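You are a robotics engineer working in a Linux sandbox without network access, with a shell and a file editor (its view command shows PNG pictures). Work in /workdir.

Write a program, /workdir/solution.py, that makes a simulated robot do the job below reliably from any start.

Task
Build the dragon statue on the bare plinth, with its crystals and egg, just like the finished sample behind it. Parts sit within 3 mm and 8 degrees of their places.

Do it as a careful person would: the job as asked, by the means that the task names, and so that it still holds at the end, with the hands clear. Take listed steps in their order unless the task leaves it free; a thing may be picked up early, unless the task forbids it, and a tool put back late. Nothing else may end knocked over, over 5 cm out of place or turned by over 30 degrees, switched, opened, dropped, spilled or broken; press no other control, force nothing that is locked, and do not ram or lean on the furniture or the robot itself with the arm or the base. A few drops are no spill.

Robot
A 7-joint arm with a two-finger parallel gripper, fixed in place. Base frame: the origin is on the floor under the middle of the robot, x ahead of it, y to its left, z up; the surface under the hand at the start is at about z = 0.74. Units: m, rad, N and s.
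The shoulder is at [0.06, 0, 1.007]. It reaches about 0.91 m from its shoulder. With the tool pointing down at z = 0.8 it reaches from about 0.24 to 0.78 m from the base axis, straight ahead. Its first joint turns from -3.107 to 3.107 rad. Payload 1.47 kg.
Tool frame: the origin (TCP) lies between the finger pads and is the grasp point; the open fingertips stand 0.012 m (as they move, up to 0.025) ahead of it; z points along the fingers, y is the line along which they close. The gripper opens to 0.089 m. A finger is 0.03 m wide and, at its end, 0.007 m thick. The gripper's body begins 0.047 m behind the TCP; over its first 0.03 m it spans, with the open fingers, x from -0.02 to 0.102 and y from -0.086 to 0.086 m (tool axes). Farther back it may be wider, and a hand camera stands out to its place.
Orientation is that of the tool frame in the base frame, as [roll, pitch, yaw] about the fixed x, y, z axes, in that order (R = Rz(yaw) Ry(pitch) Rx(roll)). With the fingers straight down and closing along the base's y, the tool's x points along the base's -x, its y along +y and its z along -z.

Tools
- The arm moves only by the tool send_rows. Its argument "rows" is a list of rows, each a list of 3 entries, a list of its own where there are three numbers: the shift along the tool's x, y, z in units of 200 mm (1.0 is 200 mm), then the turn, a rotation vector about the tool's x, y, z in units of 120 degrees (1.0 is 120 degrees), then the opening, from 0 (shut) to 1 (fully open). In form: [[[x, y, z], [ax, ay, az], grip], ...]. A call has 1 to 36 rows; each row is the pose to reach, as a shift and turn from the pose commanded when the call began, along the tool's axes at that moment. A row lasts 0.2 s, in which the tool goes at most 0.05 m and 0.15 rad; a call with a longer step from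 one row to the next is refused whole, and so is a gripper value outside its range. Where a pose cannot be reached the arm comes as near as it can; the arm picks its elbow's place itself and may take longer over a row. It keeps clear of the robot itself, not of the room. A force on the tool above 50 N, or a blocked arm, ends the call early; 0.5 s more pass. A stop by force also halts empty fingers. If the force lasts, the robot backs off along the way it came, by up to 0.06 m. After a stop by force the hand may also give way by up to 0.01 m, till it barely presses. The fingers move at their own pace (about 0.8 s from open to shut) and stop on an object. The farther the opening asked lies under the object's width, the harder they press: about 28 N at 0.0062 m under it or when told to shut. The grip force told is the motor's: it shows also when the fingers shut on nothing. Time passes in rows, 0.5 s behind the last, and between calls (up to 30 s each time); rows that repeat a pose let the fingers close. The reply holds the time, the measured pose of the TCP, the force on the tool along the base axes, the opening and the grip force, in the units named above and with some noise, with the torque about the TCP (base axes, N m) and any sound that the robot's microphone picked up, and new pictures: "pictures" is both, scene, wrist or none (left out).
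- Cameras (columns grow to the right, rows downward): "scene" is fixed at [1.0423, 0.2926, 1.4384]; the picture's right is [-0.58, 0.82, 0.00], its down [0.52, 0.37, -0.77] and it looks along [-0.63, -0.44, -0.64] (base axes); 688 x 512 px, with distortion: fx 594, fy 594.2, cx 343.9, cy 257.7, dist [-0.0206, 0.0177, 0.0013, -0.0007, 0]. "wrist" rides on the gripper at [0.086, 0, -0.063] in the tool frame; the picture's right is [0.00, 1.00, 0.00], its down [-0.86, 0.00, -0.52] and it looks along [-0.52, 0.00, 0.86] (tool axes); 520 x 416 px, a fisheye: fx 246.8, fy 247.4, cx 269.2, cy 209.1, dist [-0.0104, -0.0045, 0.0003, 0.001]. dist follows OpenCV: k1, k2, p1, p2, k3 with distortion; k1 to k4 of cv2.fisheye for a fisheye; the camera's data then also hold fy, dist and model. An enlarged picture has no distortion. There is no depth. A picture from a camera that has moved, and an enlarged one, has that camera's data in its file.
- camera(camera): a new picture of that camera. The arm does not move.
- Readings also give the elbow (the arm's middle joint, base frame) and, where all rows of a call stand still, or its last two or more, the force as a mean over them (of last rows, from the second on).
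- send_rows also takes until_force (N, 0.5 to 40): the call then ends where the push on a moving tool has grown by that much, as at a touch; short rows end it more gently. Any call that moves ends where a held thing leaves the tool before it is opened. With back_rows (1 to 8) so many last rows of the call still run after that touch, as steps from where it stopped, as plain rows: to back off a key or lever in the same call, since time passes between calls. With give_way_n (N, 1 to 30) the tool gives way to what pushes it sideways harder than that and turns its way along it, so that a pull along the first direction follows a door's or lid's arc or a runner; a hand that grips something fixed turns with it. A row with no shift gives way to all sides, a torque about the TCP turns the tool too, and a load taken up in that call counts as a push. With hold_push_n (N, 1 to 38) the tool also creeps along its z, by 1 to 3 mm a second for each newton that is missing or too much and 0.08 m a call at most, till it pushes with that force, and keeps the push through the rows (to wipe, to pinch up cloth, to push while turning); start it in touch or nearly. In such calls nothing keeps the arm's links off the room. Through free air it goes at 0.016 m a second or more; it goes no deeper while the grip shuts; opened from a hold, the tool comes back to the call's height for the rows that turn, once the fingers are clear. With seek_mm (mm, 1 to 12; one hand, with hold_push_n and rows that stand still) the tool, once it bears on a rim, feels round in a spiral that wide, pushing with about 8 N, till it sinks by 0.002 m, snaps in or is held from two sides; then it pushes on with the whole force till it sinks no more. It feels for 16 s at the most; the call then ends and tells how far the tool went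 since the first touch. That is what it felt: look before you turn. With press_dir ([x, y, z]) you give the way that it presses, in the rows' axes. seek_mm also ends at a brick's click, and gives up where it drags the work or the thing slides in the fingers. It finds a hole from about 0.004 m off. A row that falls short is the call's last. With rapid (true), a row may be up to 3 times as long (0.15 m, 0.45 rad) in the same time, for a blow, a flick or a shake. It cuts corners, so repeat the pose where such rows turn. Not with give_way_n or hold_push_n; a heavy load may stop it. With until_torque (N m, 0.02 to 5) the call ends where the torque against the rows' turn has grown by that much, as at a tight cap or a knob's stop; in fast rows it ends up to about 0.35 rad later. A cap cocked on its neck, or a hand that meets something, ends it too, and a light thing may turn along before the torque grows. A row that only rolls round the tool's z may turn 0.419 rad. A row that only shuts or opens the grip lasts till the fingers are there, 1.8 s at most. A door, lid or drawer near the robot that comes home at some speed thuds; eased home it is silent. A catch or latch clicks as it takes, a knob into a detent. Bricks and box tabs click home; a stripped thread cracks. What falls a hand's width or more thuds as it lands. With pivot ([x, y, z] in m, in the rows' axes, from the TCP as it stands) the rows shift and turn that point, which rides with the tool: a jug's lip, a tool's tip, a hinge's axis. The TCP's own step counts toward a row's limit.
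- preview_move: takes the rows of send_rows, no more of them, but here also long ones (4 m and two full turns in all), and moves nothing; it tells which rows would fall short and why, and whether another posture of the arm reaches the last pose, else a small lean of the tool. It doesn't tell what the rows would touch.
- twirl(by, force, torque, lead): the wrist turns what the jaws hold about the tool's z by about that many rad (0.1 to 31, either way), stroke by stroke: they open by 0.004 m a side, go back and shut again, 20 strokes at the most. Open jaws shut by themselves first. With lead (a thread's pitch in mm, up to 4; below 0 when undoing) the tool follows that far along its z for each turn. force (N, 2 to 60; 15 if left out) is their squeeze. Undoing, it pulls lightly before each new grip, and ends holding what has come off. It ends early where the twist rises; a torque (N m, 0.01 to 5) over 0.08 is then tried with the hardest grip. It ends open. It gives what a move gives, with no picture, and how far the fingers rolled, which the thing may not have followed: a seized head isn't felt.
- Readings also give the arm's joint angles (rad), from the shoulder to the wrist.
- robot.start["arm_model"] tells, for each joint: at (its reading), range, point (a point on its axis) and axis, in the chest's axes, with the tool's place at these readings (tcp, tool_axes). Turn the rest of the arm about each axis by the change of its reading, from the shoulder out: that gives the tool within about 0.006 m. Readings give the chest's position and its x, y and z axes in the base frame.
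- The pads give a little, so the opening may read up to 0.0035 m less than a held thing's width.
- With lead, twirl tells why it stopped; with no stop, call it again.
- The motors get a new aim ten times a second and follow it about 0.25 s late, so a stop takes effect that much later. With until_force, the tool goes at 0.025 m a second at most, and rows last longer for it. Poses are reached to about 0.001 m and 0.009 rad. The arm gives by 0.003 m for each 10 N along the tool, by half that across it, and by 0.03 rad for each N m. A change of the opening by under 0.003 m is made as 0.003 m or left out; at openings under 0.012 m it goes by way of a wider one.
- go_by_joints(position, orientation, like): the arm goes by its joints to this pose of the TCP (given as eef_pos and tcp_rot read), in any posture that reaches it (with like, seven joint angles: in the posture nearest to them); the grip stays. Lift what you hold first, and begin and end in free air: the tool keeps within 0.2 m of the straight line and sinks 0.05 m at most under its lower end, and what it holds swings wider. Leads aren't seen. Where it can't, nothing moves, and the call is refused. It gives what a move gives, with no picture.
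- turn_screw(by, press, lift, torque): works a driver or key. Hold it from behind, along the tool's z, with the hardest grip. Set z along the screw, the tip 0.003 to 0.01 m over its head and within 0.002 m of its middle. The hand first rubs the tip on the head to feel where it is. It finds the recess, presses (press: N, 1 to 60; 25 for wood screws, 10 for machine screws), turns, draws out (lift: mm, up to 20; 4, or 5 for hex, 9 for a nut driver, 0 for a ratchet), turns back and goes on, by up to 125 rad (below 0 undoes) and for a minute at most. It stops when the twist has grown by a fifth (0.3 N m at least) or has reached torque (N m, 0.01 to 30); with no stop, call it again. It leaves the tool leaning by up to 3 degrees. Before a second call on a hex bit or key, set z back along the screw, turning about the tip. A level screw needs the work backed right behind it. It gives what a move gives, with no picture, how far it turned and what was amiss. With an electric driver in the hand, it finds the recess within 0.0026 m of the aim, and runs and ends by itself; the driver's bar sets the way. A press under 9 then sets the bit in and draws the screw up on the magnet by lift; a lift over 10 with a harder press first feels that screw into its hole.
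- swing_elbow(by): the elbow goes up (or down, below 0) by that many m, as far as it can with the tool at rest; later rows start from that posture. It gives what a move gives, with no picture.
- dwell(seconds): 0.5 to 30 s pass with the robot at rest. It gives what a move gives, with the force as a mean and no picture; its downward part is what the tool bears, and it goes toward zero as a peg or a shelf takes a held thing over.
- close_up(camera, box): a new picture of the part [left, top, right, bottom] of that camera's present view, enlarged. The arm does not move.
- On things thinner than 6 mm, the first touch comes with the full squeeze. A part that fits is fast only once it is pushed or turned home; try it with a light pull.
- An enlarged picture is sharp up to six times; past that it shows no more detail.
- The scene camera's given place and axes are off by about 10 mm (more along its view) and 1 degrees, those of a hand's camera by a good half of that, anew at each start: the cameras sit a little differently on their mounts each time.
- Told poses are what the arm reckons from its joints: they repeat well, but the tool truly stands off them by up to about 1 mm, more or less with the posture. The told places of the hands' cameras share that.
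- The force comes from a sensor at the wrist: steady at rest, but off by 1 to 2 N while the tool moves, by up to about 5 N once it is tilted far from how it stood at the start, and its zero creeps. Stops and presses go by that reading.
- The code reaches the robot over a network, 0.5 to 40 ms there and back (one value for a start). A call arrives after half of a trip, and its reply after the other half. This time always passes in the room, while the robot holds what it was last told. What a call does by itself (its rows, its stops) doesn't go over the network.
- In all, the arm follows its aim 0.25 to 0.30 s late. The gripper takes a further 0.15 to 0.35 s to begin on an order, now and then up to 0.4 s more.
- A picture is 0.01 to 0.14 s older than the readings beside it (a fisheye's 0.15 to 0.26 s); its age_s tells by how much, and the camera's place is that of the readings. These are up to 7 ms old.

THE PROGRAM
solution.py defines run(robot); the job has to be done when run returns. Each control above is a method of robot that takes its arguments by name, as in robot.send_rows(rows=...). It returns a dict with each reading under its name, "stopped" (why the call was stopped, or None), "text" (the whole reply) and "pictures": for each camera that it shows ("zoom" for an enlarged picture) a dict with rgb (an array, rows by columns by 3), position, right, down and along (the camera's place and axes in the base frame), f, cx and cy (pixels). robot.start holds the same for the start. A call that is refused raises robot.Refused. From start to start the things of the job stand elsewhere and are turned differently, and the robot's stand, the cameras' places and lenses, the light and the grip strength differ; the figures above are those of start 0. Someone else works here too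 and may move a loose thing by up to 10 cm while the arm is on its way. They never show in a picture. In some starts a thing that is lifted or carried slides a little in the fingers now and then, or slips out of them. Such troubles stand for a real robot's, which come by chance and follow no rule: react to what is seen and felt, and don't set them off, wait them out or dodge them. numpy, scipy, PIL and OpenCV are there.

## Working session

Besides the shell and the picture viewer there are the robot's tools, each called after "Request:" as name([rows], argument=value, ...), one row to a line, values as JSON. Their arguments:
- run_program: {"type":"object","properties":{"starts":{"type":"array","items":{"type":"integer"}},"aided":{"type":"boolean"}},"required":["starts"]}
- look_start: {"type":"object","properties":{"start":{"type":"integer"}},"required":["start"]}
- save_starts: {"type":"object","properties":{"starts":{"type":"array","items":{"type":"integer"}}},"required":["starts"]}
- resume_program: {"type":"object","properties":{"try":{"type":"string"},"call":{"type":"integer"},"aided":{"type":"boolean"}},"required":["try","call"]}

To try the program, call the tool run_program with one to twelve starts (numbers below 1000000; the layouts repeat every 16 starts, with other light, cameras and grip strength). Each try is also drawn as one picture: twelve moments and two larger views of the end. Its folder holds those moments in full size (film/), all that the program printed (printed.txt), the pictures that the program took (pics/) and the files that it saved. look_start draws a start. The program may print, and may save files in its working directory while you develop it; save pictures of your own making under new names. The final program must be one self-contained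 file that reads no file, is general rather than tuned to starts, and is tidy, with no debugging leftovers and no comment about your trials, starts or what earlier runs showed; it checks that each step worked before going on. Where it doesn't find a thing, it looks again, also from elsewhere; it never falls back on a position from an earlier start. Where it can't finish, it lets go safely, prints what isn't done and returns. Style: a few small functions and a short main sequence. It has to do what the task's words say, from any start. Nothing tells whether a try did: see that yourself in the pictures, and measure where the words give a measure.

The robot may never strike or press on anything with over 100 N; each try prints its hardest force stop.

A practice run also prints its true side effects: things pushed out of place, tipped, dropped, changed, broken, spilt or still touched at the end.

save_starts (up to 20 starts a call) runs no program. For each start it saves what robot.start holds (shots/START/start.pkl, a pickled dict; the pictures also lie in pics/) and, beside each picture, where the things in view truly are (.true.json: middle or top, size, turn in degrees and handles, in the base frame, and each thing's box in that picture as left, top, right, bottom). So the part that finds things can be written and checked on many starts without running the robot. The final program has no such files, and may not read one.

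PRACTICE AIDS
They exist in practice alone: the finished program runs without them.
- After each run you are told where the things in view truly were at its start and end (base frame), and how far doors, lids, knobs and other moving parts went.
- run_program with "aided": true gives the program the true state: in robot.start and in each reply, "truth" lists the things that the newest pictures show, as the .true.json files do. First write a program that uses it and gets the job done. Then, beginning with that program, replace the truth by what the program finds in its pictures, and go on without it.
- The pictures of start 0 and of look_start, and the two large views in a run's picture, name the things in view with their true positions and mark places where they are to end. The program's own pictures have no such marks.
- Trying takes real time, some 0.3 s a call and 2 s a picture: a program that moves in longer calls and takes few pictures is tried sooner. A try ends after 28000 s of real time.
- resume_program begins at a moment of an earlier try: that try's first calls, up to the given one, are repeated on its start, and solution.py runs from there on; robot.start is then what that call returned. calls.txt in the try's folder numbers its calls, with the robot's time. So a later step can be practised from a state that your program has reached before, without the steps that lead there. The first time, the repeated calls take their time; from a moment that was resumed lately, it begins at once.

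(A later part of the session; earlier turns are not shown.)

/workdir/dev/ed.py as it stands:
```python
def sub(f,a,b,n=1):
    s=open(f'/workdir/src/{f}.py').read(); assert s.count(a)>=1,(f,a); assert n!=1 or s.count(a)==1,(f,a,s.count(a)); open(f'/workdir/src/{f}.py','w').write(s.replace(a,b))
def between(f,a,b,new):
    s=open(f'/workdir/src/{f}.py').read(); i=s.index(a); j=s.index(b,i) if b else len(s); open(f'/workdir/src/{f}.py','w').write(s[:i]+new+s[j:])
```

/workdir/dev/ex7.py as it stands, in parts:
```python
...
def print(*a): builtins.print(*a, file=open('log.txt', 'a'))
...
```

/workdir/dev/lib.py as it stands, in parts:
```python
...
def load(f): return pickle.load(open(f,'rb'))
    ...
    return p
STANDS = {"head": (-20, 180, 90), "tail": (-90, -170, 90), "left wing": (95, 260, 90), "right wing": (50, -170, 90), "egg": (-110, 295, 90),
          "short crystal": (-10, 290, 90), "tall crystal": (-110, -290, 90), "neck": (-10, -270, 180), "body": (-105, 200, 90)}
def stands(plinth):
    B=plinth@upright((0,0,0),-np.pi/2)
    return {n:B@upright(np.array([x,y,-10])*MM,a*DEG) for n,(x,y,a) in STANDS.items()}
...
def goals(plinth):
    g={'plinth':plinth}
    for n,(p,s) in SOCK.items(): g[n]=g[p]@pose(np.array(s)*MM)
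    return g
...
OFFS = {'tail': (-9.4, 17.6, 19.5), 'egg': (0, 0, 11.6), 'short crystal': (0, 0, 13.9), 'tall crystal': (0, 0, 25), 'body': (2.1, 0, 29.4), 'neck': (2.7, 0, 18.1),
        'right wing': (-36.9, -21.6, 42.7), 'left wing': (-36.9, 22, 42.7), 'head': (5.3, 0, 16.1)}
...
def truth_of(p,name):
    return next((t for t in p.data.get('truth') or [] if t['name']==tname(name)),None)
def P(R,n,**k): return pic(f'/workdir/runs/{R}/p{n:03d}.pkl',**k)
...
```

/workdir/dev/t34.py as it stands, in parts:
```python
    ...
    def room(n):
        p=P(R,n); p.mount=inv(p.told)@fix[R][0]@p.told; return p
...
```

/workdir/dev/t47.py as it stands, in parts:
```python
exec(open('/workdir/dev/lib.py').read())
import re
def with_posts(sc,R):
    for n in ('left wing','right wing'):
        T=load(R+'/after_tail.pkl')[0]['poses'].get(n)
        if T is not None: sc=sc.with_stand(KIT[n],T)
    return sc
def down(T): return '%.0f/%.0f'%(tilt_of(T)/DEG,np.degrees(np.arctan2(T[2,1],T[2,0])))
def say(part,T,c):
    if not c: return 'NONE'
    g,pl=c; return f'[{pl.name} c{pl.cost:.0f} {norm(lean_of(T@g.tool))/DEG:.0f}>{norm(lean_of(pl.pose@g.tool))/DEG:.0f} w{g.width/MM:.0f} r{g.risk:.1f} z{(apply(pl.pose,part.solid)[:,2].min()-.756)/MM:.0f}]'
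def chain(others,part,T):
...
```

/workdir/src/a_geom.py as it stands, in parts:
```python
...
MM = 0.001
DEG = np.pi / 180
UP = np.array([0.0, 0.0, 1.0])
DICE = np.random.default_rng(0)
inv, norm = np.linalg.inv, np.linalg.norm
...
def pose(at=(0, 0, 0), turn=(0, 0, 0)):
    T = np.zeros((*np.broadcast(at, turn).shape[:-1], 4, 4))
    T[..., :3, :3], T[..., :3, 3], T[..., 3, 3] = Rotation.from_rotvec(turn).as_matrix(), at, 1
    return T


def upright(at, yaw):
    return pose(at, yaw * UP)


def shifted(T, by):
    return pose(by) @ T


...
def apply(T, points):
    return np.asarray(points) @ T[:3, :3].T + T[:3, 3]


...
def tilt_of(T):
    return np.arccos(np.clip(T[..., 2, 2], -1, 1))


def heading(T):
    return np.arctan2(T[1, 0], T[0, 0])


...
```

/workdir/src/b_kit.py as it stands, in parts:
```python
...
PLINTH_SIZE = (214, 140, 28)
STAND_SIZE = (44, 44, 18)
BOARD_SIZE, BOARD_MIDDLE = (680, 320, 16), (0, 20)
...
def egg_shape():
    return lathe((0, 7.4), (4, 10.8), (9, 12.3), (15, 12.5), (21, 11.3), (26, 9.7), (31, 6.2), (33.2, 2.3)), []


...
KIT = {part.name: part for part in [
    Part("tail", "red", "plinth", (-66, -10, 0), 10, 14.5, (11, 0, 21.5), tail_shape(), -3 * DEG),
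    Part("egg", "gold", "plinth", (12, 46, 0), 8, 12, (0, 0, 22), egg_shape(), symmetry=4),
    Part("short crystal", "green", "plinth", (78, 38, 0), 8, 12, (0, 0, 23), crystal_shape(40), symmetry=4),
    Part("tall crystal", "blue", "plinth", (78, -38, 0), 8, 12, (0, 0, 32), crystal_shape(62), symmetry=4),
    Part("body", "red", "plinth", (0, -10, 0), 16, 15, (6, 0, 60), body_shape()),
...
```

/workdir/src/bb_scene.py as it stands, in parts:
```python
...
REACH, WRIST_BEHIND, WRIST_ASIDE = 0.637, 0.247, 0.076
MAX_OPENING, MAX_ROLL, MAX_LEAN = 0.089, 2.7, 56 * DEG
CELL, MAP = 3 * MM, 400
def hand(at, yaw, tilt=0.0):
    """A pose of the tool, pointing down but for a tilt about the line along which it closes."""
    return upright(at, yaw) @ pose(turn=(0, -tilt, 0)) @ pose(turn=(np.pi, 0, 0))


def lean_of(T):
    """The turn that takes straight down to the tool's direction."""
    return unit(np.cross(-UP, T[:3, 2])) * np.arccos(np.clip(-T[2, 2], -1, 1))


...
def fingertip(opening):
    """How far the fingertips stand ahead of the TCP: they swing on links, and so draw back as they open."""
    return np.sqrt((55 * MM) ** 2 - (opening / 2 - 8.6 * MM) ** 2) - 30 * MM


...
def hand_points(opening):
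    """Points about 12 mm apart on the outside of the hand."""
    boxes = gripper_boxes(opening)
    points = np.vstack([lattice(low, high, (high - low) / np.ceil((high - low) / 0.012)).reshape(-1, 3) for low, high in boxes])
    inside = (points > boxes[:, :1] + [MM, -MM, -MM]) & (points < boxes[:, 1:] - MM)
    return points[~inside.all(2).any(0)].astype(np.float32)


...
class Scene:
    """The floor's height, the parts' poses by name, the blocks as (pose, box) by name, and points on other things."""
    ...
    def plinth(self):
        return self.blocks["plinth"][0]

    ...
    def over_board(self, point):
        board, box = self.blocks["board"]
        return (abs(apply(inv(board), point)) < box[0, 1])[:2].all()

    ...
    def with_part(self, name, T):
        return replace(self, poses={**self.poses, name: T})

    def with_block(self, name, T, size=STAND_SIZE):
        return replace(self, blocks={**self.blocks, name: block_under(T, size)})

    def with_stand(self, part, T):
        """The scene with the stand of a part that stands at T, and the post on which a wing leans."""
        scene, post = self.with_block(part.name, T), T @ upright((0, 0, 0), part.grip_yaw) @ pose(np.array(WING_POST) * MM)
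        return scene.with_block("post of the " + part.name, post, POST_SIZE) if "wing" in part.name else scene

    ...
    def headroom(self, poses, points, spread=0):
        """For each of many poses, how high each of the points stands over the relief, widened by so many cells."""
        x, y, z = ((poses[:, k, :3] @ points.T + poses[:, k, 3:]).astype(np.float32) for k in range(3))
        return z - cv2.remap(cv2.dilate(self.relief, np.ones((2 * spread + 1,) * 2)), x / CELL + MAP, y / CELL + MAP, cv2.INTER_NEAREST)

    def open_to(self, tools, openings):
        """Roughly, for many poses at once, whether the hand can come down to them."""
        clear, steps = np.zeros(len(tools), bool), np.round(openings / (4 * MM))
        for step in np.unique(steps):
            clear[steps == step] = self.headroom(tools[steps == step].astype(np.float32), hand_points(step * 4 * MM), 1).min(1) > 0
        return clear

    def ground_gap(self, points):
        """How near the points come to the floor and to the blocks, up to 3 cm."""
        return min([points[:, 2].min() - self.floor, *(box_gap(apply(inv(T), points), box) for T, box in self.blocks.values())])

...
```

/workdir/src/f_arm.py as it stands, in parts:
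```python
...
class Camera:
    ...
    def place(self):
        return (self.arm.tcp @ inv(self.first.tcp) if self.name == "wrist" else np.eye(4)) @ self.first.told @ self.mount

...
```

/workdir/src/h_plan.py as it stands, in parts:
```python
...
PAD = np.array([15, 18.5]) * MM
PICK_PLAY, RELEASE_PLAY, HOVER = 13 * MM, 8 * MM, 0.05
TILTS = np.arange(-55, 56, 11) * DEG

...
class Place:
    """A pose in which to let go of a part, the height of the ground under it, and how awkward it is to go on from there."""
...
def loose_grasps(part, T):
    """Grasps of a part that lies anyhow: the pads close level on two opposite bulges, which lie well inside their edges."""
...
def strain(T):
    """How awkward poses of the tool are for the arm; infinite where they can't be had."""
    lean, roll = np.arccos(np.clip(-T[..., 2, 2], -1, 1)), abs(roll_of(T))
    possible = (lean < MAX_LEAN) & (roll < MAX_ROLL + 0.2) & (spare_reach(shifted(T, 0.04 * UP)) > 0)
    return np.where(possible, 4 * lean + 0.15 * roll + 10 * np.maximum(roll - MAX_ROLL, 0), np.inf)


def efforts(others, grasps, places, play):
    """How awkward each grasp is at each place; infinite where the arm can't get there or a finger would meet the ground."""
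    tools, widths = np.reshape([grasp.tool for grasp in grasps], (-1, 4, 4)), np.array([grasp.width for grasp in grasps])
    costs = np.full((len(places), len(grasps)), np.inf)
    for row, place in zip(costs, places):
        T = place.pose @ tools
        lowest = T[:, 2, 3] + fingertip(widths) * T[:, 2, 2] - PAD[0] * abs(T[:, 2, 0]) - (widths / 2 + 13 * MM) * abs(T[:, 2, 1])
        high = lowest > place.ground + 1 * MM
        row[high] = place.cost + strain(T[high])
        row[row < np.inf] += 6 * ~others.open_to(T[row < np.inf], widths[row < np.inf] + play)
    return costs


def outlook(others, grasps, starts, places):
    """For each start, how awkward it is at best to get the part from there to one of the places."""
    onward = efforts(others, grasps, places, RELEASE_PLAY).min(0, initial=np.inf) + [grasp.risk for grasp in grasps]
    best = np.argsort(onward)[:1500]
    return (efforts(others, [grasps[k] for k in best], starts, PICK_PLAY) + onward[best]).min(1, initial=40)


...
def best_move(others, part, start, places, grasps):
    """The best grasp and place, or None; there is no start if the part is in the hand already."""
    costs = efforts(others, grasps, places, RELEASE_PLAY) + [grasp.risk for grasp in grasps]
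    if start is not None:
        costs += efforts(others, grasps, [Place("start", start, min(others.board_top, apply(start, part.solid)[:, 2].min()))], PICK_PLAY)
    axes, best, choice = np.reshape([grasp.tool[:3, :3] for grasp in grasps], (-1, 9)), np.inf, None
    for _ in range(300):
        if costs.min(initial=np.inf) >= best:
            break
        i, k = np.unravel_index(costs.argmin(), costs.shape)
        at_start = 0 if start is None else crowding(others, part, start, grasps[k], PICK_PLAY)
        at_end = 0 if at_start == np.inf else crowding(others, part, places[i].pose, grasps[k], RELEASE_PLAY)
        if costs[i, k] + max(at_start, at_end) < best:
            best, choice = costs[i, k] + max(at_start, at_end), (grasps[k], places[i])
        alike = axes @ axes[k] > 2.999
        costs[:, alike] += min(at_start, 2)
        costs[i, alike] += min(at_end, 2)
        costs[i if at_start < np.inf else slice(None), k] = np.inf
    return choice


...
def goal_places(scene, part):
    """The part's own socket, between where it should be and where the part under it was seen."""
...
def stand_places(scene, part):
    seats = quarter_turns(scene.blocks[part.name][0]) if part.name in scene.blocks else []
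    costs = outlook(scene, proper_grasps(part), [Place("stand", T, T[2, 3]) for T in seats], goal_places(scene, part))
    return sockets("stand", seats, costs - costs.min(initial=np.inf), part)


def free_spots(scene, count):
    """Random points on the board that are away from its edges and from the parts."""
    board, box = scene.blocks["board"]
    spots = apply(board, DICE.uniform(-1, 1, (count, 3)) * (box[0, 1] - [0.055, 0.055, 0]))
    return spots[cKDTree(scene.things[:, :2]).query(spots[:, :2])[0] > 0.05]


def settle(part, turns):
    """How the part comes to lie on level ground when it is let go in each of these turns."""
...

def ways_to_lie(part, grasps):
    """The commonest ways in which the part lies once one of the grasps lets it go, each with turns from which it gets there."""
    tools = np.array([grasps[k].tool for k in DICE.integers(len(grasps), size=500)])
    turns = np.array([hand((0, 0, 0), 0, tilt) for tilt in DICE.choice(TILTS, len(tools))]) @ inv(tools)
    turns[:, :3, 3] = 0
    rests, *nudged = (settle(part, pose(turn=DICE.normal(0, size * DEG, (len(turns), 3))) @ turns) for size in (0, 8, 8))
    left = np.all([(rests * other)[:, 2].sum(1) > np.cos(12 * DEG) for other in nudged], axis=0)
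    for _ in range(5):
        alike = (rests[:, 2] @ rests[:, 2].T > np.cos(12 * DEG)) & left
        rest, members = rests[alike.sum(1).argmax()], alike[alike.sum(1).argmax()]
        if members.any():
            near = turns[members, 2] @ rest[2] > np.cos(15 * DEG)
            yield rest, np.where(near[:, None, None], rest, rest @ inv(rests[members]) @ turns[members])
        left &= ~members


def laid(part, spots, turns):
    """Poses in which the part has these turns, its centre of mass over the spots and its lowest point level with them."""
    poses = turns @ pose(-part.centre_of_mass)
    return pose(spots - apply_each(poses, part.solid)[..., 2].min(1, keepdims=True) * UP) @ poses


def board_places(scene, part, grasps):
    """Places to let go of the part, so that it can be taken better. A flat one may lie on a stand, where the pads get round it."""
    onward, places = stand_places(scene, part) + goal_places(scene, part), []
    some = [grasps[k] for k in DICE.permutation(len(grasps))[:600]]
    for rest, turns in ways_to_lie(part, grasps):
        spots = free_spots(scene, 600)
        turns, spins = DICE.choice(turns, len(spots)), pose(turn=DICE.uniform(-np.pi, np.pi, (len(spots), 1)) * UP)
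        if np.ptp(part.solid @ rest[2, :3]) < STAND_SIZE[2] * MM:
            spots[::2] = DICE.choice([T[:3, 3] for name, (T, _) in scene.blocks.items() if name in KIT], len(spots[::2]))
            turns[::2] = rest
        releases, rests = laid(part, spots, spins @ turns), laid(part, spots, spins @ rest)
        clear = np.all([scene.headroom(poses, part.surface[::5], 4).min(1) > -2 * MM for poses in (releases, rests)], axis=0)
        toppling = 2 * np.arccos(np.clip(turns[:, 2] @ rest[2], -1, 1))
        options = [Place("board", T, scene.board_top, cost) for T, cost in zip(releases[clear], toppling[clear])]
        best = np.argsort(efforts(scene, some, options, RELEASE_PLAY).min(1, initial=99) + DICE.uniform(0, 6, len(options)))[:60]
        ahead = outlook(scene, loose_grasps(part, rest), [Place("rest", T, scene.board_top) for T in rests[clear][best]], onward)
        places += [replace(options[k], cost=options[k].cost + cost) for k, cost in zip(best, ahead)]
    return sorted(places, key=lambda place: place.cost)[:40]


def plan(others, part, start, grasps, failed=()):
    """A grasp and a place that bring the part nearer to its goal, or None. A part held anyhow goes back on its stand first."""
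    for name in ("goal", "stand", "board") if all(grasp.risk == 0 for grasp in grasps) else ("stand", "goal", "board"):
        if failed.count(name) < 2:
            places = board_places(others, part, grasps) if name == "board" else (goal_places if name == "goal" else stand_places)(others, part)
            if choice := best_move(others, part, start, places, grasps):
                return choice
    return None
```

```bash
cd /workdir && cat > dev/plib.py <<'EOF'
exec(open('/workdir/dev/lib.py').read())
from collections import Counter
def with_posts(sc,R):
    for n in ('left wing','right wing'):
        T=load(R+'/after_tail.pkl')[0]['poses'].get(n)
        if T is not None: sc=sc.with_stand(KIT[n],T)
    return sc
def down(T): return '%.0f/%.0f'%(tilt_of(T)/DEG,np.degrees(np.arctan2(T[2,1],T[2,0])))
def say(part,T,c):
    if not c: return 'NONE'
    g,pl=c; return f'[{pl.name} c{pl.cost:.0f} {norm(lean_of(T@g.tool))/DEG:.0f}>{norm(lean_of(pl.pose@g.tool))/DEG:.0f} w{g.width/MM:.0f} r{g.risk:.1f} z{(apply(pl.pose,part.solid)[:,2].min()-.756)/MM:.0f}]'
def clean(name,pl=upright((0.64,-0.14,0.784),-np.pi/2)):
    sc=Scene(.74,{},{},np.zeros((0,3))).with_block('board',pl@pose((0,.02,-.028)),BOARD_SIZE).with_block('plinth',pl,PLINTH_SIZE)
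    st=stands(pl); g=goals(pl); order=list(KIT)
    for n in KIT:
        sc=sc.with_stand(KIT[n],st[n])
        if n!=name: sc=sc.with_part(n,g[n] if order.index(n)<order.index(name) else st[n])
    return sc
def classes(part,n=400):
    rests=settle(part,pose(turn=Rotation.random(n,1).as_rotvec())); left=np.ones(n,bool); out=[]
    while left.any() and len(out)<6:
        alike=(rests[:,2]@rests[:,2].T>np.cos(10*DEG))&left; k=alike.sum(1).argmax(); out.append((rests[k],alike[k].mean())); left&=~alike[k]
    return out
def cases(names,runs='023'):
  seen=set()
  for f in sorted(glob.glob(f'runs/{runs}*/k*_identify.pkl')):
    d=NS(**load(f)); R=os.path.dirname(f); tr=truth_of(P(R[5:],d.n),d.part)
    if d.part not in names or (R,d.part) in seen or not tr or norm(apply(d.pose,np.array(OFFS[d.part])*MM)-tr['centre'])>5*MM or tilt_of(d.pose)<.4: continue
    seen.add((R,d.part)); part=KIT[d.part]; others=with_posts(Scene(**d.others),R); T=d.pose; gap=others.ground_gap(apply(T,part.solid))
    if gap<2*MM: T=shifted(T,-gap*UP)
    yield R,part,others,T
EOF
sed -i '1s#.*#exec(open("/workdir/dev/plib.py").read())#' dev/t50.py; timeout 570 python3 dev/t50.py "short crystal,neck,body,egg,head"
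```

```text
short crystal 87/0 68 [((33, 54, 'ok', 'ground box7'), 28), ((33, 54, 'points box7', 'points box6'), 11), ((33, 54, 'points box7', 'points box9'), 11), ((33, 54, 'points box1', 'ground box7'), 6), ((33, 54, 'things 1', 'points box6'), 3), ((33, 54, 'things 1', 'points box9'), 3), ((33, 54, 'things 3', 'points box6'), 2), ((33, 54, 'things 3', 'points box9'), 2)]
short crystal 89/180 368 [((44, 45, 'ground box7', 'points box6'), 66), ((55, 34, 'ground box7', 'points box6'), 53), ((44, 45, 'ok', 'ground box7'), 49), ((55, 34, 'things 2', 'points box7'), 47), ((55, 34, 'things 2', 'points box6'), 47), ((55, 34, 'ground box7', 'things 2'), 32), ((44, 45, 'ok', 'points box6'), 26), ((55, 34, 'ground box7', 'ok'), 21)]
short crystal 86/-90 512 [((44, 42, 'ok', 'points box6'), 82), ((55, 31, 'ground box7', 'ok'), 61), ((55, 31, 'ground box7', 'points box6'), 61), ((55, 31, 'ok', 'points box6'), 59), ((55, 31, 'ok', 'points box7'), 59), ((33, 53, 'ok', 'ground box7'), 42), ((44, 42, 'ok', 'things 3'), 35), ((44, 42, 'ok', 'ground box7'), 27)]
neck 93/-84 0 []
neck 93/87 9 [((55, 39, 'ground box7', 'points box6'), 6), ((55, 39, 'own 0', 'points box6'), 3)]
neck 108/-0 555 [((55, 53, 'ground box7', 'ok'), 111), ((55, 53, 'ground box7', 'points box6'), 111), ((55, 53, 'ground box7', 'points box4'), 110), ((55, 53, 'ok', 'ok'), 102), ((55, 53, 'ok', 'points box4'), 64), ((55, 53, 'ok', 'ground box7'), 38), ((55, 53, 'points box0', 'ok'), 9), ((55, 53, 'points box0', 'ground box7'), 9)]
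body 100/-90 700 [((55, 46, 'ground box7', 'own 0'), 178), ((55, 46, 'ok', 'own 0'), 130), ((55, 49, 'ground box7', 'own 0'), 103), ((55, 49, 'ok', 'own 0'), 80), ((55, 46, 'ok', 'points box7'), 25), ((55, 46, 'own 0', 'own 0'), 20), ((55, 49, 'points box6', 'own 0'), 13), ((55, 53, 'ground box7', 'own 0'), 10)]
body 101/87 20 [((55, 47, 'own 0', 'own 0'), 10), ((55, 47, 'ground box7', 'own 0'), 10)]
body 180/-31 0 []
egg 88/0 66 [((55, 33, 'ground box9', 'points box7'), 17), ((55, 33, 'ground box7', 'points box4'), 15), ((44, 44, 'ok', 'points box7'), 7), ((33, 55, 'ok', 'ground box7'), 7), ((33, 55, 'ground box7', 'points box6'), 6), ((44, 44, 'ground box7', 'ok'), 6), ((55, 33, 'ground box8', 'points box4'), 4), ((55, 33, 'ground box9', 'points box4'), 2)]
egg 88/-37 14 [((33, 55, 'ok', 'points box4'), 7), ((44, 44, 'ground box7', 'points box4'), 7)]
egg 97/53 0 []
head 74/-106 0 []
head 73/105 32 [((33, 50, 'ok', 'ok'), 16), ((33, 50, 'ok', 'points box6'), 12), ((33, 50, 'ok', 'points box9'), 4)]
head 73/1 276 [((55, 18, 'ok', 'ok'), 38), ((55, 20, 'ok', 'ok'), 36), ((55, 18, 'ok', 'points box7'), 33), ((55, 20, 'ground box7', 'ok'), 30), ((44, 29, 'ok', 'ok'), 25), ((44, 29, 'ok', 'points box7'), 25), ((55, 20, 'ok', 'points box7'), 16), ((33, 40, 'ok', 'ok'), 11)]
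```

```bash
cd /workdir && cat dev/ed.py && ls runs/023_start70 | grep -v '^p[0-9]' | head -60; ls runs | tr '\n' ' ' | tail -c 1200; python3 - <<'EOF'
exec(open("/workdir/dev/plib.py").read())
for f in sorted(glob.glob('runs/02[23]*/after_tail.pkl')):
    s=Scene(**load(f)[0]); print(f[5:16],s.plinth[:3,3],round(heading(s.plinth)/DEG),{n[:5]:tuple((apply(inv(s.plinth),T[:3,3])[:2]/MM).round().astype(int).tolist()) for n,(T,_) in s.blocks.items() if n in KIT})
EOF
```

```text
def sub(f,a,b,n=1):
    s=open(f'/workdir/src/{f}.py').read(); assert s.count(a)>=1,(f,a); assert n!=1 or s.count(a)==1,(f,a,s.count(a)); open(f'/workdir/src/{f}.py','w').write(s.replace(a,b))
def between(f,a,b,new):
    s=open(f'/workdir/src/{f}.py').read(); i=s.index(a); j=s.index(b,i) if b else len(s); open(f'/workdir/src/{f}.py','w').write(s[:i]+new+s[j:])
after_body.pkl
after_egg.pkl
after_head.pkl
after_left_wing.pkl
after_neck.pkl
after_right_wing.pkl
after_short_crystal.pkl
after_tail.pkl
after_tall_crystal.pkl
calls.txt
film
film.png
k001_identify.pkl
k002_plan.pkl
k003_hand.pkl
k004_plan.pkl
k005_hand.pkl
k006_identify.pkl
k007_plan.pkl
k008_hand.pkl
k009_plan.pkl
k010_hand.pkl
k011_plan.pkl
k012_hand.pkl
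k013_hand.pkl
k014_identify.pkl
k015_identify.pkl
k016_plan.pkl
k017_hand.pkl
k018_plan.pkl
k019_hand.pkl
k020_hand.pkl
k021_hand.pkl
k022_hand.pkl
k023_identify.pkl
k024_plan.pkl
k025_hand.pkl
k026_plan.pkl
k027_hand.pkl
k028_plan.pkl
k029_identify.pkl
k030_identify.pkl
k031_plan.pkl
k032_hand.pkl
k033_plan.pkl
k034_identify.pkl
k035_hand.pkl
k036_identify.pkl
k037_plan.pkl
k038_identify.pkl
k039_plan.pkl
k040_hand.pkl
k041_plan.pkl
k042_hand.pkl
k043_plan.pkl
k044_identify.pkl
k045_plan.pkl
k046_identify.pkl
k047_identify.pkl
k048_plan.pkl
tart4 008_start0 008_start12 008_start15 008_start2 008_start5 008_start9 009_start0 009_start9 010_start1 010_start10 010_start11 010_start2 010_start3 010_start4 010_start5 010_start6 010_start7 010_start8 011_start12 011_start13 011_start14 011_start15 011_start16 011_start17 011_start18 011_start19 011_start20 011_start21 011_start22 011_start23 012_start12 012_start14 013_start32 014_start32 014_start33 014_start34 014_start35 014_start36 014_start37 014_start38 014_start39 015_start40 015_start41 015_start42 015_start43 015_start44 015_start45 015_start46 015_start47 016_start41 017_start40 017_start41 017_start42 017_start43 017_start44 017_start45 017_start46 017_start47 018_start0 019_start0 020_start48 020_start49 020_start50 020_start51 020_start52 020_start53 021_start54 021_start55 021_start56 021_start57 021_start58 021_start59 021_start60 021_start61 022_start62 022_start63 022_start64 022_start65 022_start66 022_start67 022_start68 022_start69 023_start70 023_start71 023_start72 023_start73 023_start74 023_start75 023_start76 023_start77 024_start100 024_start101 024_start102 024_start103 024_start104 024_start105 024_start106 024_start107 024_start108 024_start109 022_start62 [ 0.69 -0.14  0.78] 90 {'tail': (-171, 88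), 'egg': (295, 112), 'short': (290, 11), 'tall ': (-292, 108), 'body': (200, 106), 'neck': (-271, 8), 'right': (-172, -52), 'left ': (260, -93), 'head': (181, 21)}
022_start63 [ 0.54 -0.19  0.78] 90 {'tail': (-171, 89), 'egg': (294, 112), 'short': (289, 12), 'tall ': (-291, 108), 'body': (199, 107), 'neck': (-271, 8), 'right': (-171, -51), 'left ': (259, -93), 'head': (180, 22)}
022_start64 [ 0.64 -0.14  0.78] 90 {'tail': (-170, 90), 'egg': (296, 110), 'short': (290, 10), 'tall ': (-291, 110), 'body': (201, 105), 'neck': (-270, 10), 'right': (-171, -51), 'left ': (260, -94), 'head': (181, 20)}
022_start65 [ 0.59 -0.19  0.78] 90 {'tail': (-171, 89), 'egg': (294, 113), 'short': (290, 12), 'tall ': (-291, 108), 'body': (200, 106), 'neck': (-270, 8), 'right': (-171, -52), 'left ': (260, -93), 'head': (181, 21)}
022_start66 [ 0.64 -0.19  0.79] 89 {'tail': (-172, 88), 'egg': (292, 113), 'short': (289, 13), 'tall ': (-292, 107), 'body': (199, 108), 'neck': (-271, 7), 'right': (-172, -52), 'left ': (258, -90), 'head': (181, 23)}
022_start67 [ 0.59 -0.09  0.78] 90 {'tail': (-170, 89), 'egg': (296, 109), 'short': (289, 10), 'tall ': (-290, 109), 'body': (200, 105), 'neck': (-270, 9), 'right': (-172, -51), 'left ': (259, -94), 'head': (181, 20)}
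022_start68 [ 0.54 -0.14  0.78] 89 {'tail': (-171, 88), 'egg': (295, 112), 'short': (289, 12), 'tall ': (-291, 108), 'body': (200, 107), 'neck': (-271, 7), 'right': (-172, -52), 'left ': (260, -92), 'head': (180, 22)}
022_start69 [ 0.64 -0.19  0.78] 90 {'tail': (-171, 89), 'egg': (293, 112), 'short': (289, 11), 'tall ': (-292, 109), 'body': (200, 106), 'neck': (-271, 9), 'right': (-172, -52), 'left ': (258, -92), 'head': (181, 21)}
023_start70 [ 0.59 -0.19  0.78] 90 {'tail': (-171, 90), 'egg': (294, 110), 'short': (290, 9), 'tall ': (-291, 111), 'body': (200, 105), 'neck': (-271, 10), 'right': (-171, -50), 'left ': (258, -94), 'head': (180, 20)}
023_start71 [ 0.64 -0.19  0.78] 90 {'tail': (-170, 89), 'egg': (295, 112), 'short': (290, 11), 'tall ': (-291, 109), 'body': (200, 106), 'neck': (-271, 8), 'right': (-171, -51), 'left ': (260, -93), 'head': (181, 21)}
023_start72 [ 0.64 -0.19  0.78] 90 {'tail': (-171, 88), 'egg': (295, 111), 'short': (290, 11), 'tall ': (-291, 108), 'body': (200, 106), 'neck': (-271, 9), 'right': (-171, -52), 'left ': (259, -93), 'head': (181, 21)}
023_start73 [ 0.69 -0.19  0.78] 90 {'tail': (-171, 89), 'egg': (296, 111), 'short': (290, 11), 'tall ': (-291, 109), 'body': (200, 106), 'neck': (-272, 8), 'right': (-171, -51), 'left ': (260, -94), 'head': (181, 21)}
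023_start74 [ 0.64 -0.14  0.78] 90 {'tail': (-170, 90), 'egg': (296, 110), 'short': (290, 9), 'tall ': (-291, 110), 'body': (200, 105), 'neck': (-271, 10), 'right': (-171, -50), 'left ': (259, -95), 'head': (181, 20)}
023_start75 [ 0.59 -0.19  0.78] 90 {'tail': (-170, 90), 'egg': (296, 109), 'short': (290, 10), 'tall ': (-291, 110), 'body': (200, 105), 'neck': (-270, 10), 'right': (-173, -51), 'left ': (258, -93), 'head': (181, 20)}
023_start76 [ 0.69 -0.19  0.78] 90 {'tail': (-170, 90), 'egg': (296, 110), 'short': (290, 9), 'tall ': (-291, 110), 'body': (201, 105), 'neck': (-272, 9), 'right': (-172, -50), 'left ': (260, -94), 'head': (181, 20)}
023_start77 [ 0.64 -0.19  0.78] 90 {'tail': (-170, 90), 'egg': (296, 111), 'short': (290, 10), 'tall ': (-291, 110), 'body': (200, 105), 'neck': (-271, 10), 'right': (-172, -50), 'left ': (260, -95), 'head': (181, 20)}
```

```bash
cd /workdir && cp -r src dev/src_ctx9a && sed -i 's/upright((0.64,-0.14,0.784),-np.pi\/2)/upright((0.64,-0.14,0.784),np.pi\/2)/' dev/plib.py && cat > /tmp/e1.py <<'EOF'
exec(open('/workdir/dev/ed.py').read())
sub('bb_scene','2.7, 56 * DEG','2.7, 64 * DEG')
sub('bb_scene','hand_points(step * 4 * MM), 1).min(1) > 0','hand_points(step * 4 * MM)).min(1) > 0')
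sub('bb_scene','''        return z - cv2.remap(cv2.dilate(self.relief, np.ones((2 * spread + 1,) * 2)), x / CELL + MAP, y / CELL + MAP, cv2.INTER_NEAREST)
''','''        relief = cv2.dilate(self.relief, np.ones((2 * spread + 1,) * 2)) if spread else self.relief
        return z - cv2.remap(relief, x / CELL + MAP, y / CELL + MAP, cv2.INTER_NEAREST)
''')
sub('h_plan','np.arange(-55, 56, 11)','np.arange(-63, 64, 9)')
sub('b_kit','(15, 12.5), (21, 11.3), (26, 9.7)','(15, 12.6), (26, 9.8)')
between('h_plan','def efforts(','def outlook(','''def effort(others, tools, widths, ground, play):
    """How awkward it is to grip at each of the tool's poses; infinite where the arm can't get there or the hand has no room."""
    lowest = tools[:, 2, 3] + fingertip(widths) * tools[:, 2, 2] - PAD[0] * abs(tools[:, 2, 0]) - (widths / 2 + 13 * MM) * abs(tools[:, 2, 1])
    costs, free = np.full(len(tools), np.inf), lowest > ground + 1 * MM
    costs[free] = strain(tools[free])
    free = costs < np.inf
    costs[free] += np.where(others.open_to(tools[free], widths[free] + play), 0, np.inf)
    return costs


def efforts(others, grasps, places, play):
    """How awkward each grasp is at each place."""
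    tools, widths = np.reshape([grasp.tool for grasp in grasps], (-1, 4, 4)), np.array([grasp.width for grasp in grasps])
    return np.reshape([place.cost + effort(others, place.pose @ tools, widths, place.ground, play) for place in places], (len(places), len(grasps)))


''')
between('h_plan','def ways_to_lie(','def laid(','''def ways_to_lie(part, grasps):
    """The commonest ways in which the part comes to lie, each with grasps and with the turns in which they let it go for that."""
    grasps = DICE.choice(grasps, 1500)
    turns = np.array([hand((0, 0, 0), 0, DICE.choice(TILTS)) @ inv(grasp.tool) for grasp in grasps])
    turns[:, :3, 3] = 0
    rests, *nudged = (settle(part, pose(turn=DICE.normal(0, size * DEG, (len(turns), 3))) @ turns) for size in (0, 6, 6))
    left = np.all([(rests * other)[:, 2].sum(1) > np.cos(20 * DEG) for other in nudged], axis=0)
    for _ in range(6):
        alike = (rests[:, 2] @ rests[:, 2].T > np.cos(12 * DEG)) & left
        rest, members = rests[alike.sum(1).argmax()], alike[alike.sum(1).argmax()]
        if members.sum() > 2:
            near = turns[members, 2] @ rest[2] > np.cos(15 * DEG)
            yield rest, grasps[members], np.where(near[:, None, None], rest, rest @ inv(rests[members]) @ turns[members])
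        left &= ~members


''')
between('h_plan','def board_places(','def plan(','''def board_places(scene, part, grasps):
    """Places to let go of the part, so that it can be taken better. A flat one may lie on a stand, where the pads get round it."""
    onward, places = stand_places(scene, part) + goal_places(scene, part), []
    for rest, holds, turns in ways_to_lie(part, grasps):
        spots = free_spots(scene, 3000)
        k, spins = DICE.integers(len(holds), size=len(spots)), pose(turn=DICE.uniform(-np.pi, np.pi, (len(spots), 1)) * UP)
        holds, turns, drops = holds[k], turns[k], DICE.choice([0, 5 * MM], len(spots))
        if np.ptp(part.solid @ rest[2, :3]) < STAND_SIZE[2] * MM:
            spots[::2] = DICE.choice([T[:3, 3] for name, (T, _) in scene.blocks.items() if name in KIT], len(spots[::2]))
            turns[::2] = rest
        releases, rests = laid(part, spots + drops[:, None] * UP, spins @ turns), laid(part, spots, spins @ rest)
        costs = 3 * np.arccos(np.clip(turns[:, 2] @ rest[2], -1, 1)) + drops / (2 * MM)
        tools, widths = releases @ [grasp.tool for grasp in holds], np.array([grasp.width for grasp in holds])
        rough = costs + effort(scene, tools, widths, scene.board_top, RELEASE_PLAY) + DICE.uniform(0, 8, len(spots))
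        clear = np.all([scene.headroom(poses, part.surface[::5], 4).min(1) > -2 * MM for poses in (releases, rests)], axis=0)
        best = [k for k in np.argsort(rough) if clear[k] and rough[k] < np.inf][:80]
        ahead = outlook(scene, loose_grasps(part, rest), [Place("rest", T, scene.board_top) for T in rests[best]], onward)
        places += [Place("board", releases[best[k]], scene.board_top, costs[best[k]] + ahead[k]) for k in np.argsort(ahead)[:12]]
    return places


''')
sub('h_plan','''    if start is not None:
        costs += efforts(others, grasps, [Place("start", start, min(others.board_top, apply(start, part.solid)[:, 2].min()))], PICK_PLAY)
''','''    if start is not None:
        costs += picking(others, part, start, grasps)
''')
sub('h_plan','def outlook(','''def picking(others, part, start, grasps):
    return efforts(others, grasps, [Place("start", start, min(others.board_top, apply(start, part.solid)[:, 2].min()))], PICK_PLAY)[0]


def outlook(''')
between('h_plan','def plan(',None,'''def plan(others, part, start, grasps, failed=()):
    """A grasp and a place that bring the part nearer to its goal, or None. A part held anyhow goes back on its stand first."""
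    if start is not None:
        grasps = [grasp for grasp, cost in zip(grasps, picking(others, part, start, grasps)) if cost < np.inf]
    for name in ("goal", "stand", "board") if all(grasp.risk == 0 for grasp in grasps) else ("stand", "goal", "board"):
        if grasps and failed.count(name) < 2:
            places = board_places(others, part, grasps) if name == "board" else (goal_places if name == "goal" else stand_places)(others, part)
            if choice := best_move(others, part, start, places, grasps):
                return choice
    return None
''')
EOF
python3 /tmp/e1.py && cat > dev/t51.py <<'EOF'
exec(open("/workdir/dev/plib.py").read())
def chain(others,part,T):
    s=down(T); ok=False
    for step in range(4):
        t=time.time(); G=loose_grasps(part,T); c=plan(others,part,T,G); s+=f' n{len(G)} '+say(part,T,c)+'%.0fs'%(time.time()-t)
        if not c or c[1].name!='board': ok=bool(c); break
        P_=c[1].pose; turn=P_.copy(); turn[:3,3]=0; rest=settle(part,turn[None]); low=apply(P_,part.solid)[:,2].min()
        T=laid(part,np.r_[apply(P_,part.centre_of_mass)[:2],.774 if low>.77 else .756][None],rest)[0]; s+=' '+down(P_)+'~'+down(T)
    return ok,s
rng=np.random.default_rng(1)
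for name in sys.argv[1].split(','):
    part=KIT[name]
    for k in range(int(sys.argv[2])):
        pl=upright((rng.choice([.54,.59,.64,.69]),rng.choice([-.09,-.14,-.19]),.784),np.pi/2); sc=clean(name,pl)
        while True:
            rest=settle(part,pose(turn=Rotation.random(1,rng).as_rotvec())); a=rng.uniform()
            at=a*pl[:3,3]+(1-a)*sc.blocks[name][0][:3,3]+rng.normal(0,.06,3); at[2]=.756
            T=laid(part,at[None],rest)[0]
            if sc.over_board(at) and sc.headroom(T[None],part.surface,1).min()>-2*MM: break
        ok,s=chain(sc,part,T); print(name,pl[:2,3],at[:2],'OK ' if ok else 'BAD',s,flush=True)
EOF
(timeout 560 python3 dev/t51.py "tail,egg,short crystal" 5 > /tmp/a.txt 2>&1 &  timeout 560 python3 dev/t51.py "right wing,head,neck,body" 4 > /tmp/b.txt 2>&1; wait); cat /tmp/a.txt /tmp/b.txt
```

```text
tail [ 0.59 -0.14] [ 0.44 -0.23] OK  141/66 n1542 [board c19 27>63 w35 r7.0 z5]7s 114/-57~51/-85 n712 [stand c0 0>51 w12 r8.6 z4]1s
tail [ 0.64 -0.19] [ 0.62 -0.36] BAD 77/57 n4940 [board c21 0>53 w35 r7.9 z0]9s 88/5~141/66 n1544 NONE8s
tail [ 0.54 -0.19] [ 0.41 -0.3 ] OK  55/-93 n1292 [stand c0 9>63 w23 r7.8 z4]1s
tail [ 0.64 -0.19] [ 0.47 -0.38] OK  77/57 n4946 [stand c0 36>41 w12 r7.6 z4]4s
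tail [ 0.59 -0.14] [ 0.41 -0.21] OK  144/74 n1210 [board c16 54>45 w34 r7.3 z5]9s 104/-55~57/-98 n3168 [stand c0 9>49 w20 r5.5 z4]1s
egg [ 0.64 -0.09] [0.48 0.09] OK  87/-168 n13820 [board c10 9>2 w45 r2.7 z0]16s 87/-158~87/-158 n14088 [stand c2 63>24 w25 r2.3 z10]1s
egg [ 0.54 -0.14] [0.38 0.05] OK  87/-52 n14196 [stand c0 63>24 w25 r5.3 z6]1s
egg [ 0.69 -0.19] [ 0.59 -0.18] OK  87/-68 n14184 [stand c3 63>26 w25 r8.0 z12]1s
egg [ 0.64 -0.09] [0.5  0.04] OK  87/-77 n13988 [board c10 0>0 w25 r1.4 z0]14s 87/-77~87/-77 n13996 [stand c2 63>24 w25 r2.0 z10]1s
egg [ 0.54 -0.19] [ 0.43 -0.1 ] OK  99/1 n14210 [board c13 0>0 w25 r1.4 z0]15s 99/1~99/1 n14206 [stand c3 63>36 w25 r3.2 z12]1s
short crystal [ 0.69 -0.19] [0.77 0.12] OK  86/-90 n4810 [board c10 0>0 w51 r8.0 z0]5s 86/-90~86/-90 n4812 [stand c0 63>23 w19 r3.6 z6]1s
short crystal [ 0.54 -0.19] [ 0.57 -0.04] OK  86/-90 n4812 [board c11 27>0 w19 r4.2 z0]5s 113/-90~86/-90 n4814 [stand c0 63>23 w19 r3.6 z6]1s
short crystal [ 0.69 -0.09] [0.78 0.08] BAD 87/-0 n5060 NONE1s
short crystal [ 0.54 -0.09] [ 0.64 -0.06] OK  89/-180 n5272 [board c10 0>0 w51 r5.4 z0]8s 89/180~89/180 n5270 [stand c0 63>26 w20 r3.7 z6]1s
short crystal [ 0.69 -0.19] [0.53 0.05] OK  86/-90 n4810 [stand c0 63>23 w19 r3.6 z6]1s
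right wing [ 0.59 -0.14] [ 0.7  -0.12] BAD 92/-57 n2892 NONE1s
right wing [ 0.69 -0.14] [ 0.82 -0.33] BAD 92/-57 n2900 NONE1s
right wing [ 0.69 -0.14] [ 0.51 -0.38] OK  93/121 n3210 [board c11 0>0 w15 r7.8 z18]6s 93/121~93/121 n3216 [stand c0 36>57 w77 r5.1 z5]2s
right wing [ 0.54 -0.14] [ 0.67 -0.14] OK  92/-57 n2900 [board c12 0>0 w15 r7.8 z18]10s 92/-57~92/-57 n2892 [stand c0 63>35 w77 r4.5 z5]1s
head [ 0.64 -0.19] [ 0.69 -0.03] OK  153/178 n2796 [board c10 9>54 w34 r6.4 z0]14s 90/180~90/-180 n10986 [stand c0 27>63 w34 r3.2 z6]4s
head [ 0.59 -0.09] [0.64 0.07] OK  73/105 n6374 [stand c0 18>60 w6 r6.9 z6]1s
head [ 0.59 -0.09] [0.65 0.06] OK  73/1 n3110 [stand c0 54>19 w26 r3.0 z6]2s
head [ 0.54 -0.14] [ 0.4  -0.05] OK  73/105 n6392 [stand c0 27>54 w6 r6.1 z6]1s
neck [ 0.69 -0.19] [ 0.65 -0.41] BAD 93/87 n5664 [board c16 9>9 w67 r5.1 z0]13s 93/87~93/87 n5664 [board c16 0>0 w64 r6.2 z0]13s 93/87~93/87 n5658 [board c16 0>0 w64 r6.2 z0]16s 93/87~93/87 n5666 [board c16 0>1 w64 r7.1 z0]16s 93/88~93/87
neck [ 0.54 -0.14] [ 0.54 -0.29] OK  84/180 n6858 [board c7 0>0 w21 r2.2 z0]13s 84/-180~84/-180 n6844 [stand c0 63>21 w22 r1.2 z5]1s
neck [ 0.69 -0.19] [ 0.67 -0.35] BAD 93/87 n5656 [board c16 0>0 w66 r7.4 z0]12s 93/87~93/87 n5658 [board c16 0>0 w67 r4.5 z0]9s 93/87~93/87 n5668 [board c16 0>0 w67 r4.5 z0]9s 93/87~93/87 n5654 [board c16 0>0 w67 r4.5 z0]9s 93/87~93/87
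neck [ 0.54 -0.09] [ 0.57 -0.32] BAD 93/-87 n5870 [board c14 18>14 w68 r5.5 z0]9s 93/-83~93/-86 n5952 [board c15 9>10 w68 r4.7 z0]9s 93/-87~93/-86 n5928 [board c15 0>1 w68 r4.5 z0]9s 93/-87~93/-86 n5926 [board c15 0>1 w68 r4.5 z-0]9s 92/-87~93/-86
body [ 0.69 -0.19] [ 0.56 -0.19] OK  100/-90 n3914 [board c16 0>0 w60 r5.2 z5]34s 100/-90~100/-90 n3910 [board c6 45>54 w74 r6.6 z0]43s 31/0~31/-0 n19646 [stand c0 27>4 w49 r3.3 z3]6s
body [ 0.59 -0.14] [ 0.45 -0.07] OK  100/-90 n3914 [board c9 45>30 w74 r6.6 z0]37s 37/-50~37/-50 n5756 [stand c0 9>28 w11 r6.3 z3]6s
body [ 0.69 -0.14] [ 0.52 -0.03] OK  100/92 n3800 [goal c0 54>54 w59 r9.1 z13]10s
body [ 0.59 -0.19] [ 0.42 -0.17] OK  99/93 n3804 [board c6 45>55 w70 r5.4 z0]42s 31/-0~31/-0 n19642 [stand c0 0>31 w49 r3.7 z3]5s
```

```bash
cd /workdir && cat > dev/t52.py <<'EOF'
exec(open("/workdir/dev/plib.py").read())
out={}
for f in sorted(glob.glob('runs/02[23]*/k*_identify.pkl')):
    d=NS(**load(f)); R=os.path.dirname(f); tr=truth_of(P(R[5:],d.n),d.part)
    if not tr or norm(apply(d.pose,np.array(OFFS[d.part])*MM)-tr['centre'])>4*MM or tilt_of(d.pose)<.3: continue
    part=KIT[d.part]; turn=d.pose.copy(); turn[:3,3]=0
    out.setdefault(d.part,[]).append('%s:%s(t%.0f)~%s z%.0f @%.2f,%.2f'%(R[-2:],down(d.pose),tr['tilt'],down(settle(part,turn[None])[0]),apply(d.pose,part.solid)[:,2].min()/MM-756,*tr['centre'][:2]))
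for n,v in out.items():
    if 'crystal' not in n: print(n); print('   ',' | '.join(dict.fromkeys(v)))
EOF
python3 dev/t52.py
```

```text
tail
    70:91/52(t91)~141/66 z0 @0.51,-0.19 | 71:144/82(t143)~144/74 z1 @0.51,-0.32 | 71:139/173(t139)~144/74 z1 @0.57,-0.45 | 71:140/65(t139)~141/66 z1 @0.50,-0.43 | 72:161/82(t161)~144/74 z17 @0.67,-0.28 | 72:143/79(t143)~144/74 z0 @0.53,-0.21 | 72:144/83(t143)~144/74 z0 @0.54,-0.21 | 73:149/84(t149)~144/74 z-2 @0.54,-0.21 | 74:59/-102(t59)~61/-105 z1 @0.54,-0.17 | 75:115/70(t115)~141/66 z1 @0.68,-0.33 | 75:144/84(t144)~144/74 z-0 @0.56,-0.34 | 77:178/-155(t178)~144/74 z3 @0.70,-0.25 | 77:143/76(t142)~144/74 z-0 @0.49,-0.32 | 77:177/-156(t177)~144/74 z2 @0.62,-0.30
egg
    70:138/89(t139)~99/89 z-0 @0.55,0.10 | 72:104/26(t104)~99/22 z27 @0.58,-0.24 | 73:125/12(t125)~99/12 z0 @0.61,-0.20 | 73:99/-91(t104)~99/-88 z-1 @0.56,-0.12 | 73:104/-6(t104)~99/1 z-0 @0.58,-0.15 | 74:105/39(t104)~99/37 z28 @0.64,-0.09 | 74:104/70(t104)~99/68 z28 @0.65,-0.19 | 76:105/40(t104)~99/37 z-1 @0.58,-0.12 | 76:103/-10(t104)~99/-11 z28 @0.64,-0.25 | 76:101/29(t104)~99/22 z-1 @0.58,0.06 | 76:104/66(t104)~99/68 z-1 @0.58,0.06 | 77:105/-78(t104)~99/-77 z-1 @0.65,-0.06
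right wing
    70:92/-47(t93)~92/-57 z-17 @0.77,-0.26 | 70:92/-71(t92)~92/-57 z-1 @0.64,-0.47 | 71:97/-61(t97)~92/-57 z2 @0.73,-0.27 | 73:79/-76(t79)~92/-57 z0 @0.69,-0.09 | 77:83/119(t82)~93/121 z7 @0.70,-0.32 | 77:66/103(t66)~93/121 z-5 @0.72,-0.33
left wing
    70:95/77(t96)~92/58 z1 @0.48,-0.39 | 70:64/52(t64)~92/58 z-3 @0.70,0.05 | 70:83/54(t83)~92/58 z11 @0.71,0.08 | 71:98/85(t98)~92/58 z1 @0.56,-0.25 | 71:92/77(t92)~92/58 z0 @0.53,-0.26 | 71:91/56(t91)~92/58 z-1 @0.72,-0.03 | 71:91/56(t91)~92/58 z-1 @0.73,-0.06 | 74:64/-103(t64)~92/-121 z-0 @0.64,-0.28 | 75:66/-33(t66)~92/-121 z-1 @0.65,0.02 | 76:90/56(t91)~92/58 z-1 @0.57,-0.22 | 76:95/71(t96)~92/58 z1 @0.63,-0.40 | 77:103/-111(t103)~92/-121 z-1 @0.55,-0.15
head
    70:55/110(t55)~73/105 z-16 @0.75,-0.29 | 70:91/105(t90)~73/105 z-19 @0.77,-0.29 | 74:38/133(t38)~73/105 z-1 @0.62,-0.26 | 74:91/-105(t90)~74/-106 z-3 @0.67,-0.38 | 75:36/-133(t38)~74/-106 z-1 @0.64,-0.31 | 76:90/105(t90)~73/105 z-2 @0.70,-0.05 | 77:44/-31(t44)~74/-106 z0 @0.68,-0.33
neck
    74:100/-34(t100)~93/-85 z0 @0.60,-0.34 | 74:84/-176(t84)~84/180 z-0 @0.54,-0.38 | 75:94/-89(t93)~93/-86 z-1 @0.69,-0.32 | 75:116/-91(t116)~93/-86 z-1 @0.50,-0.28
```

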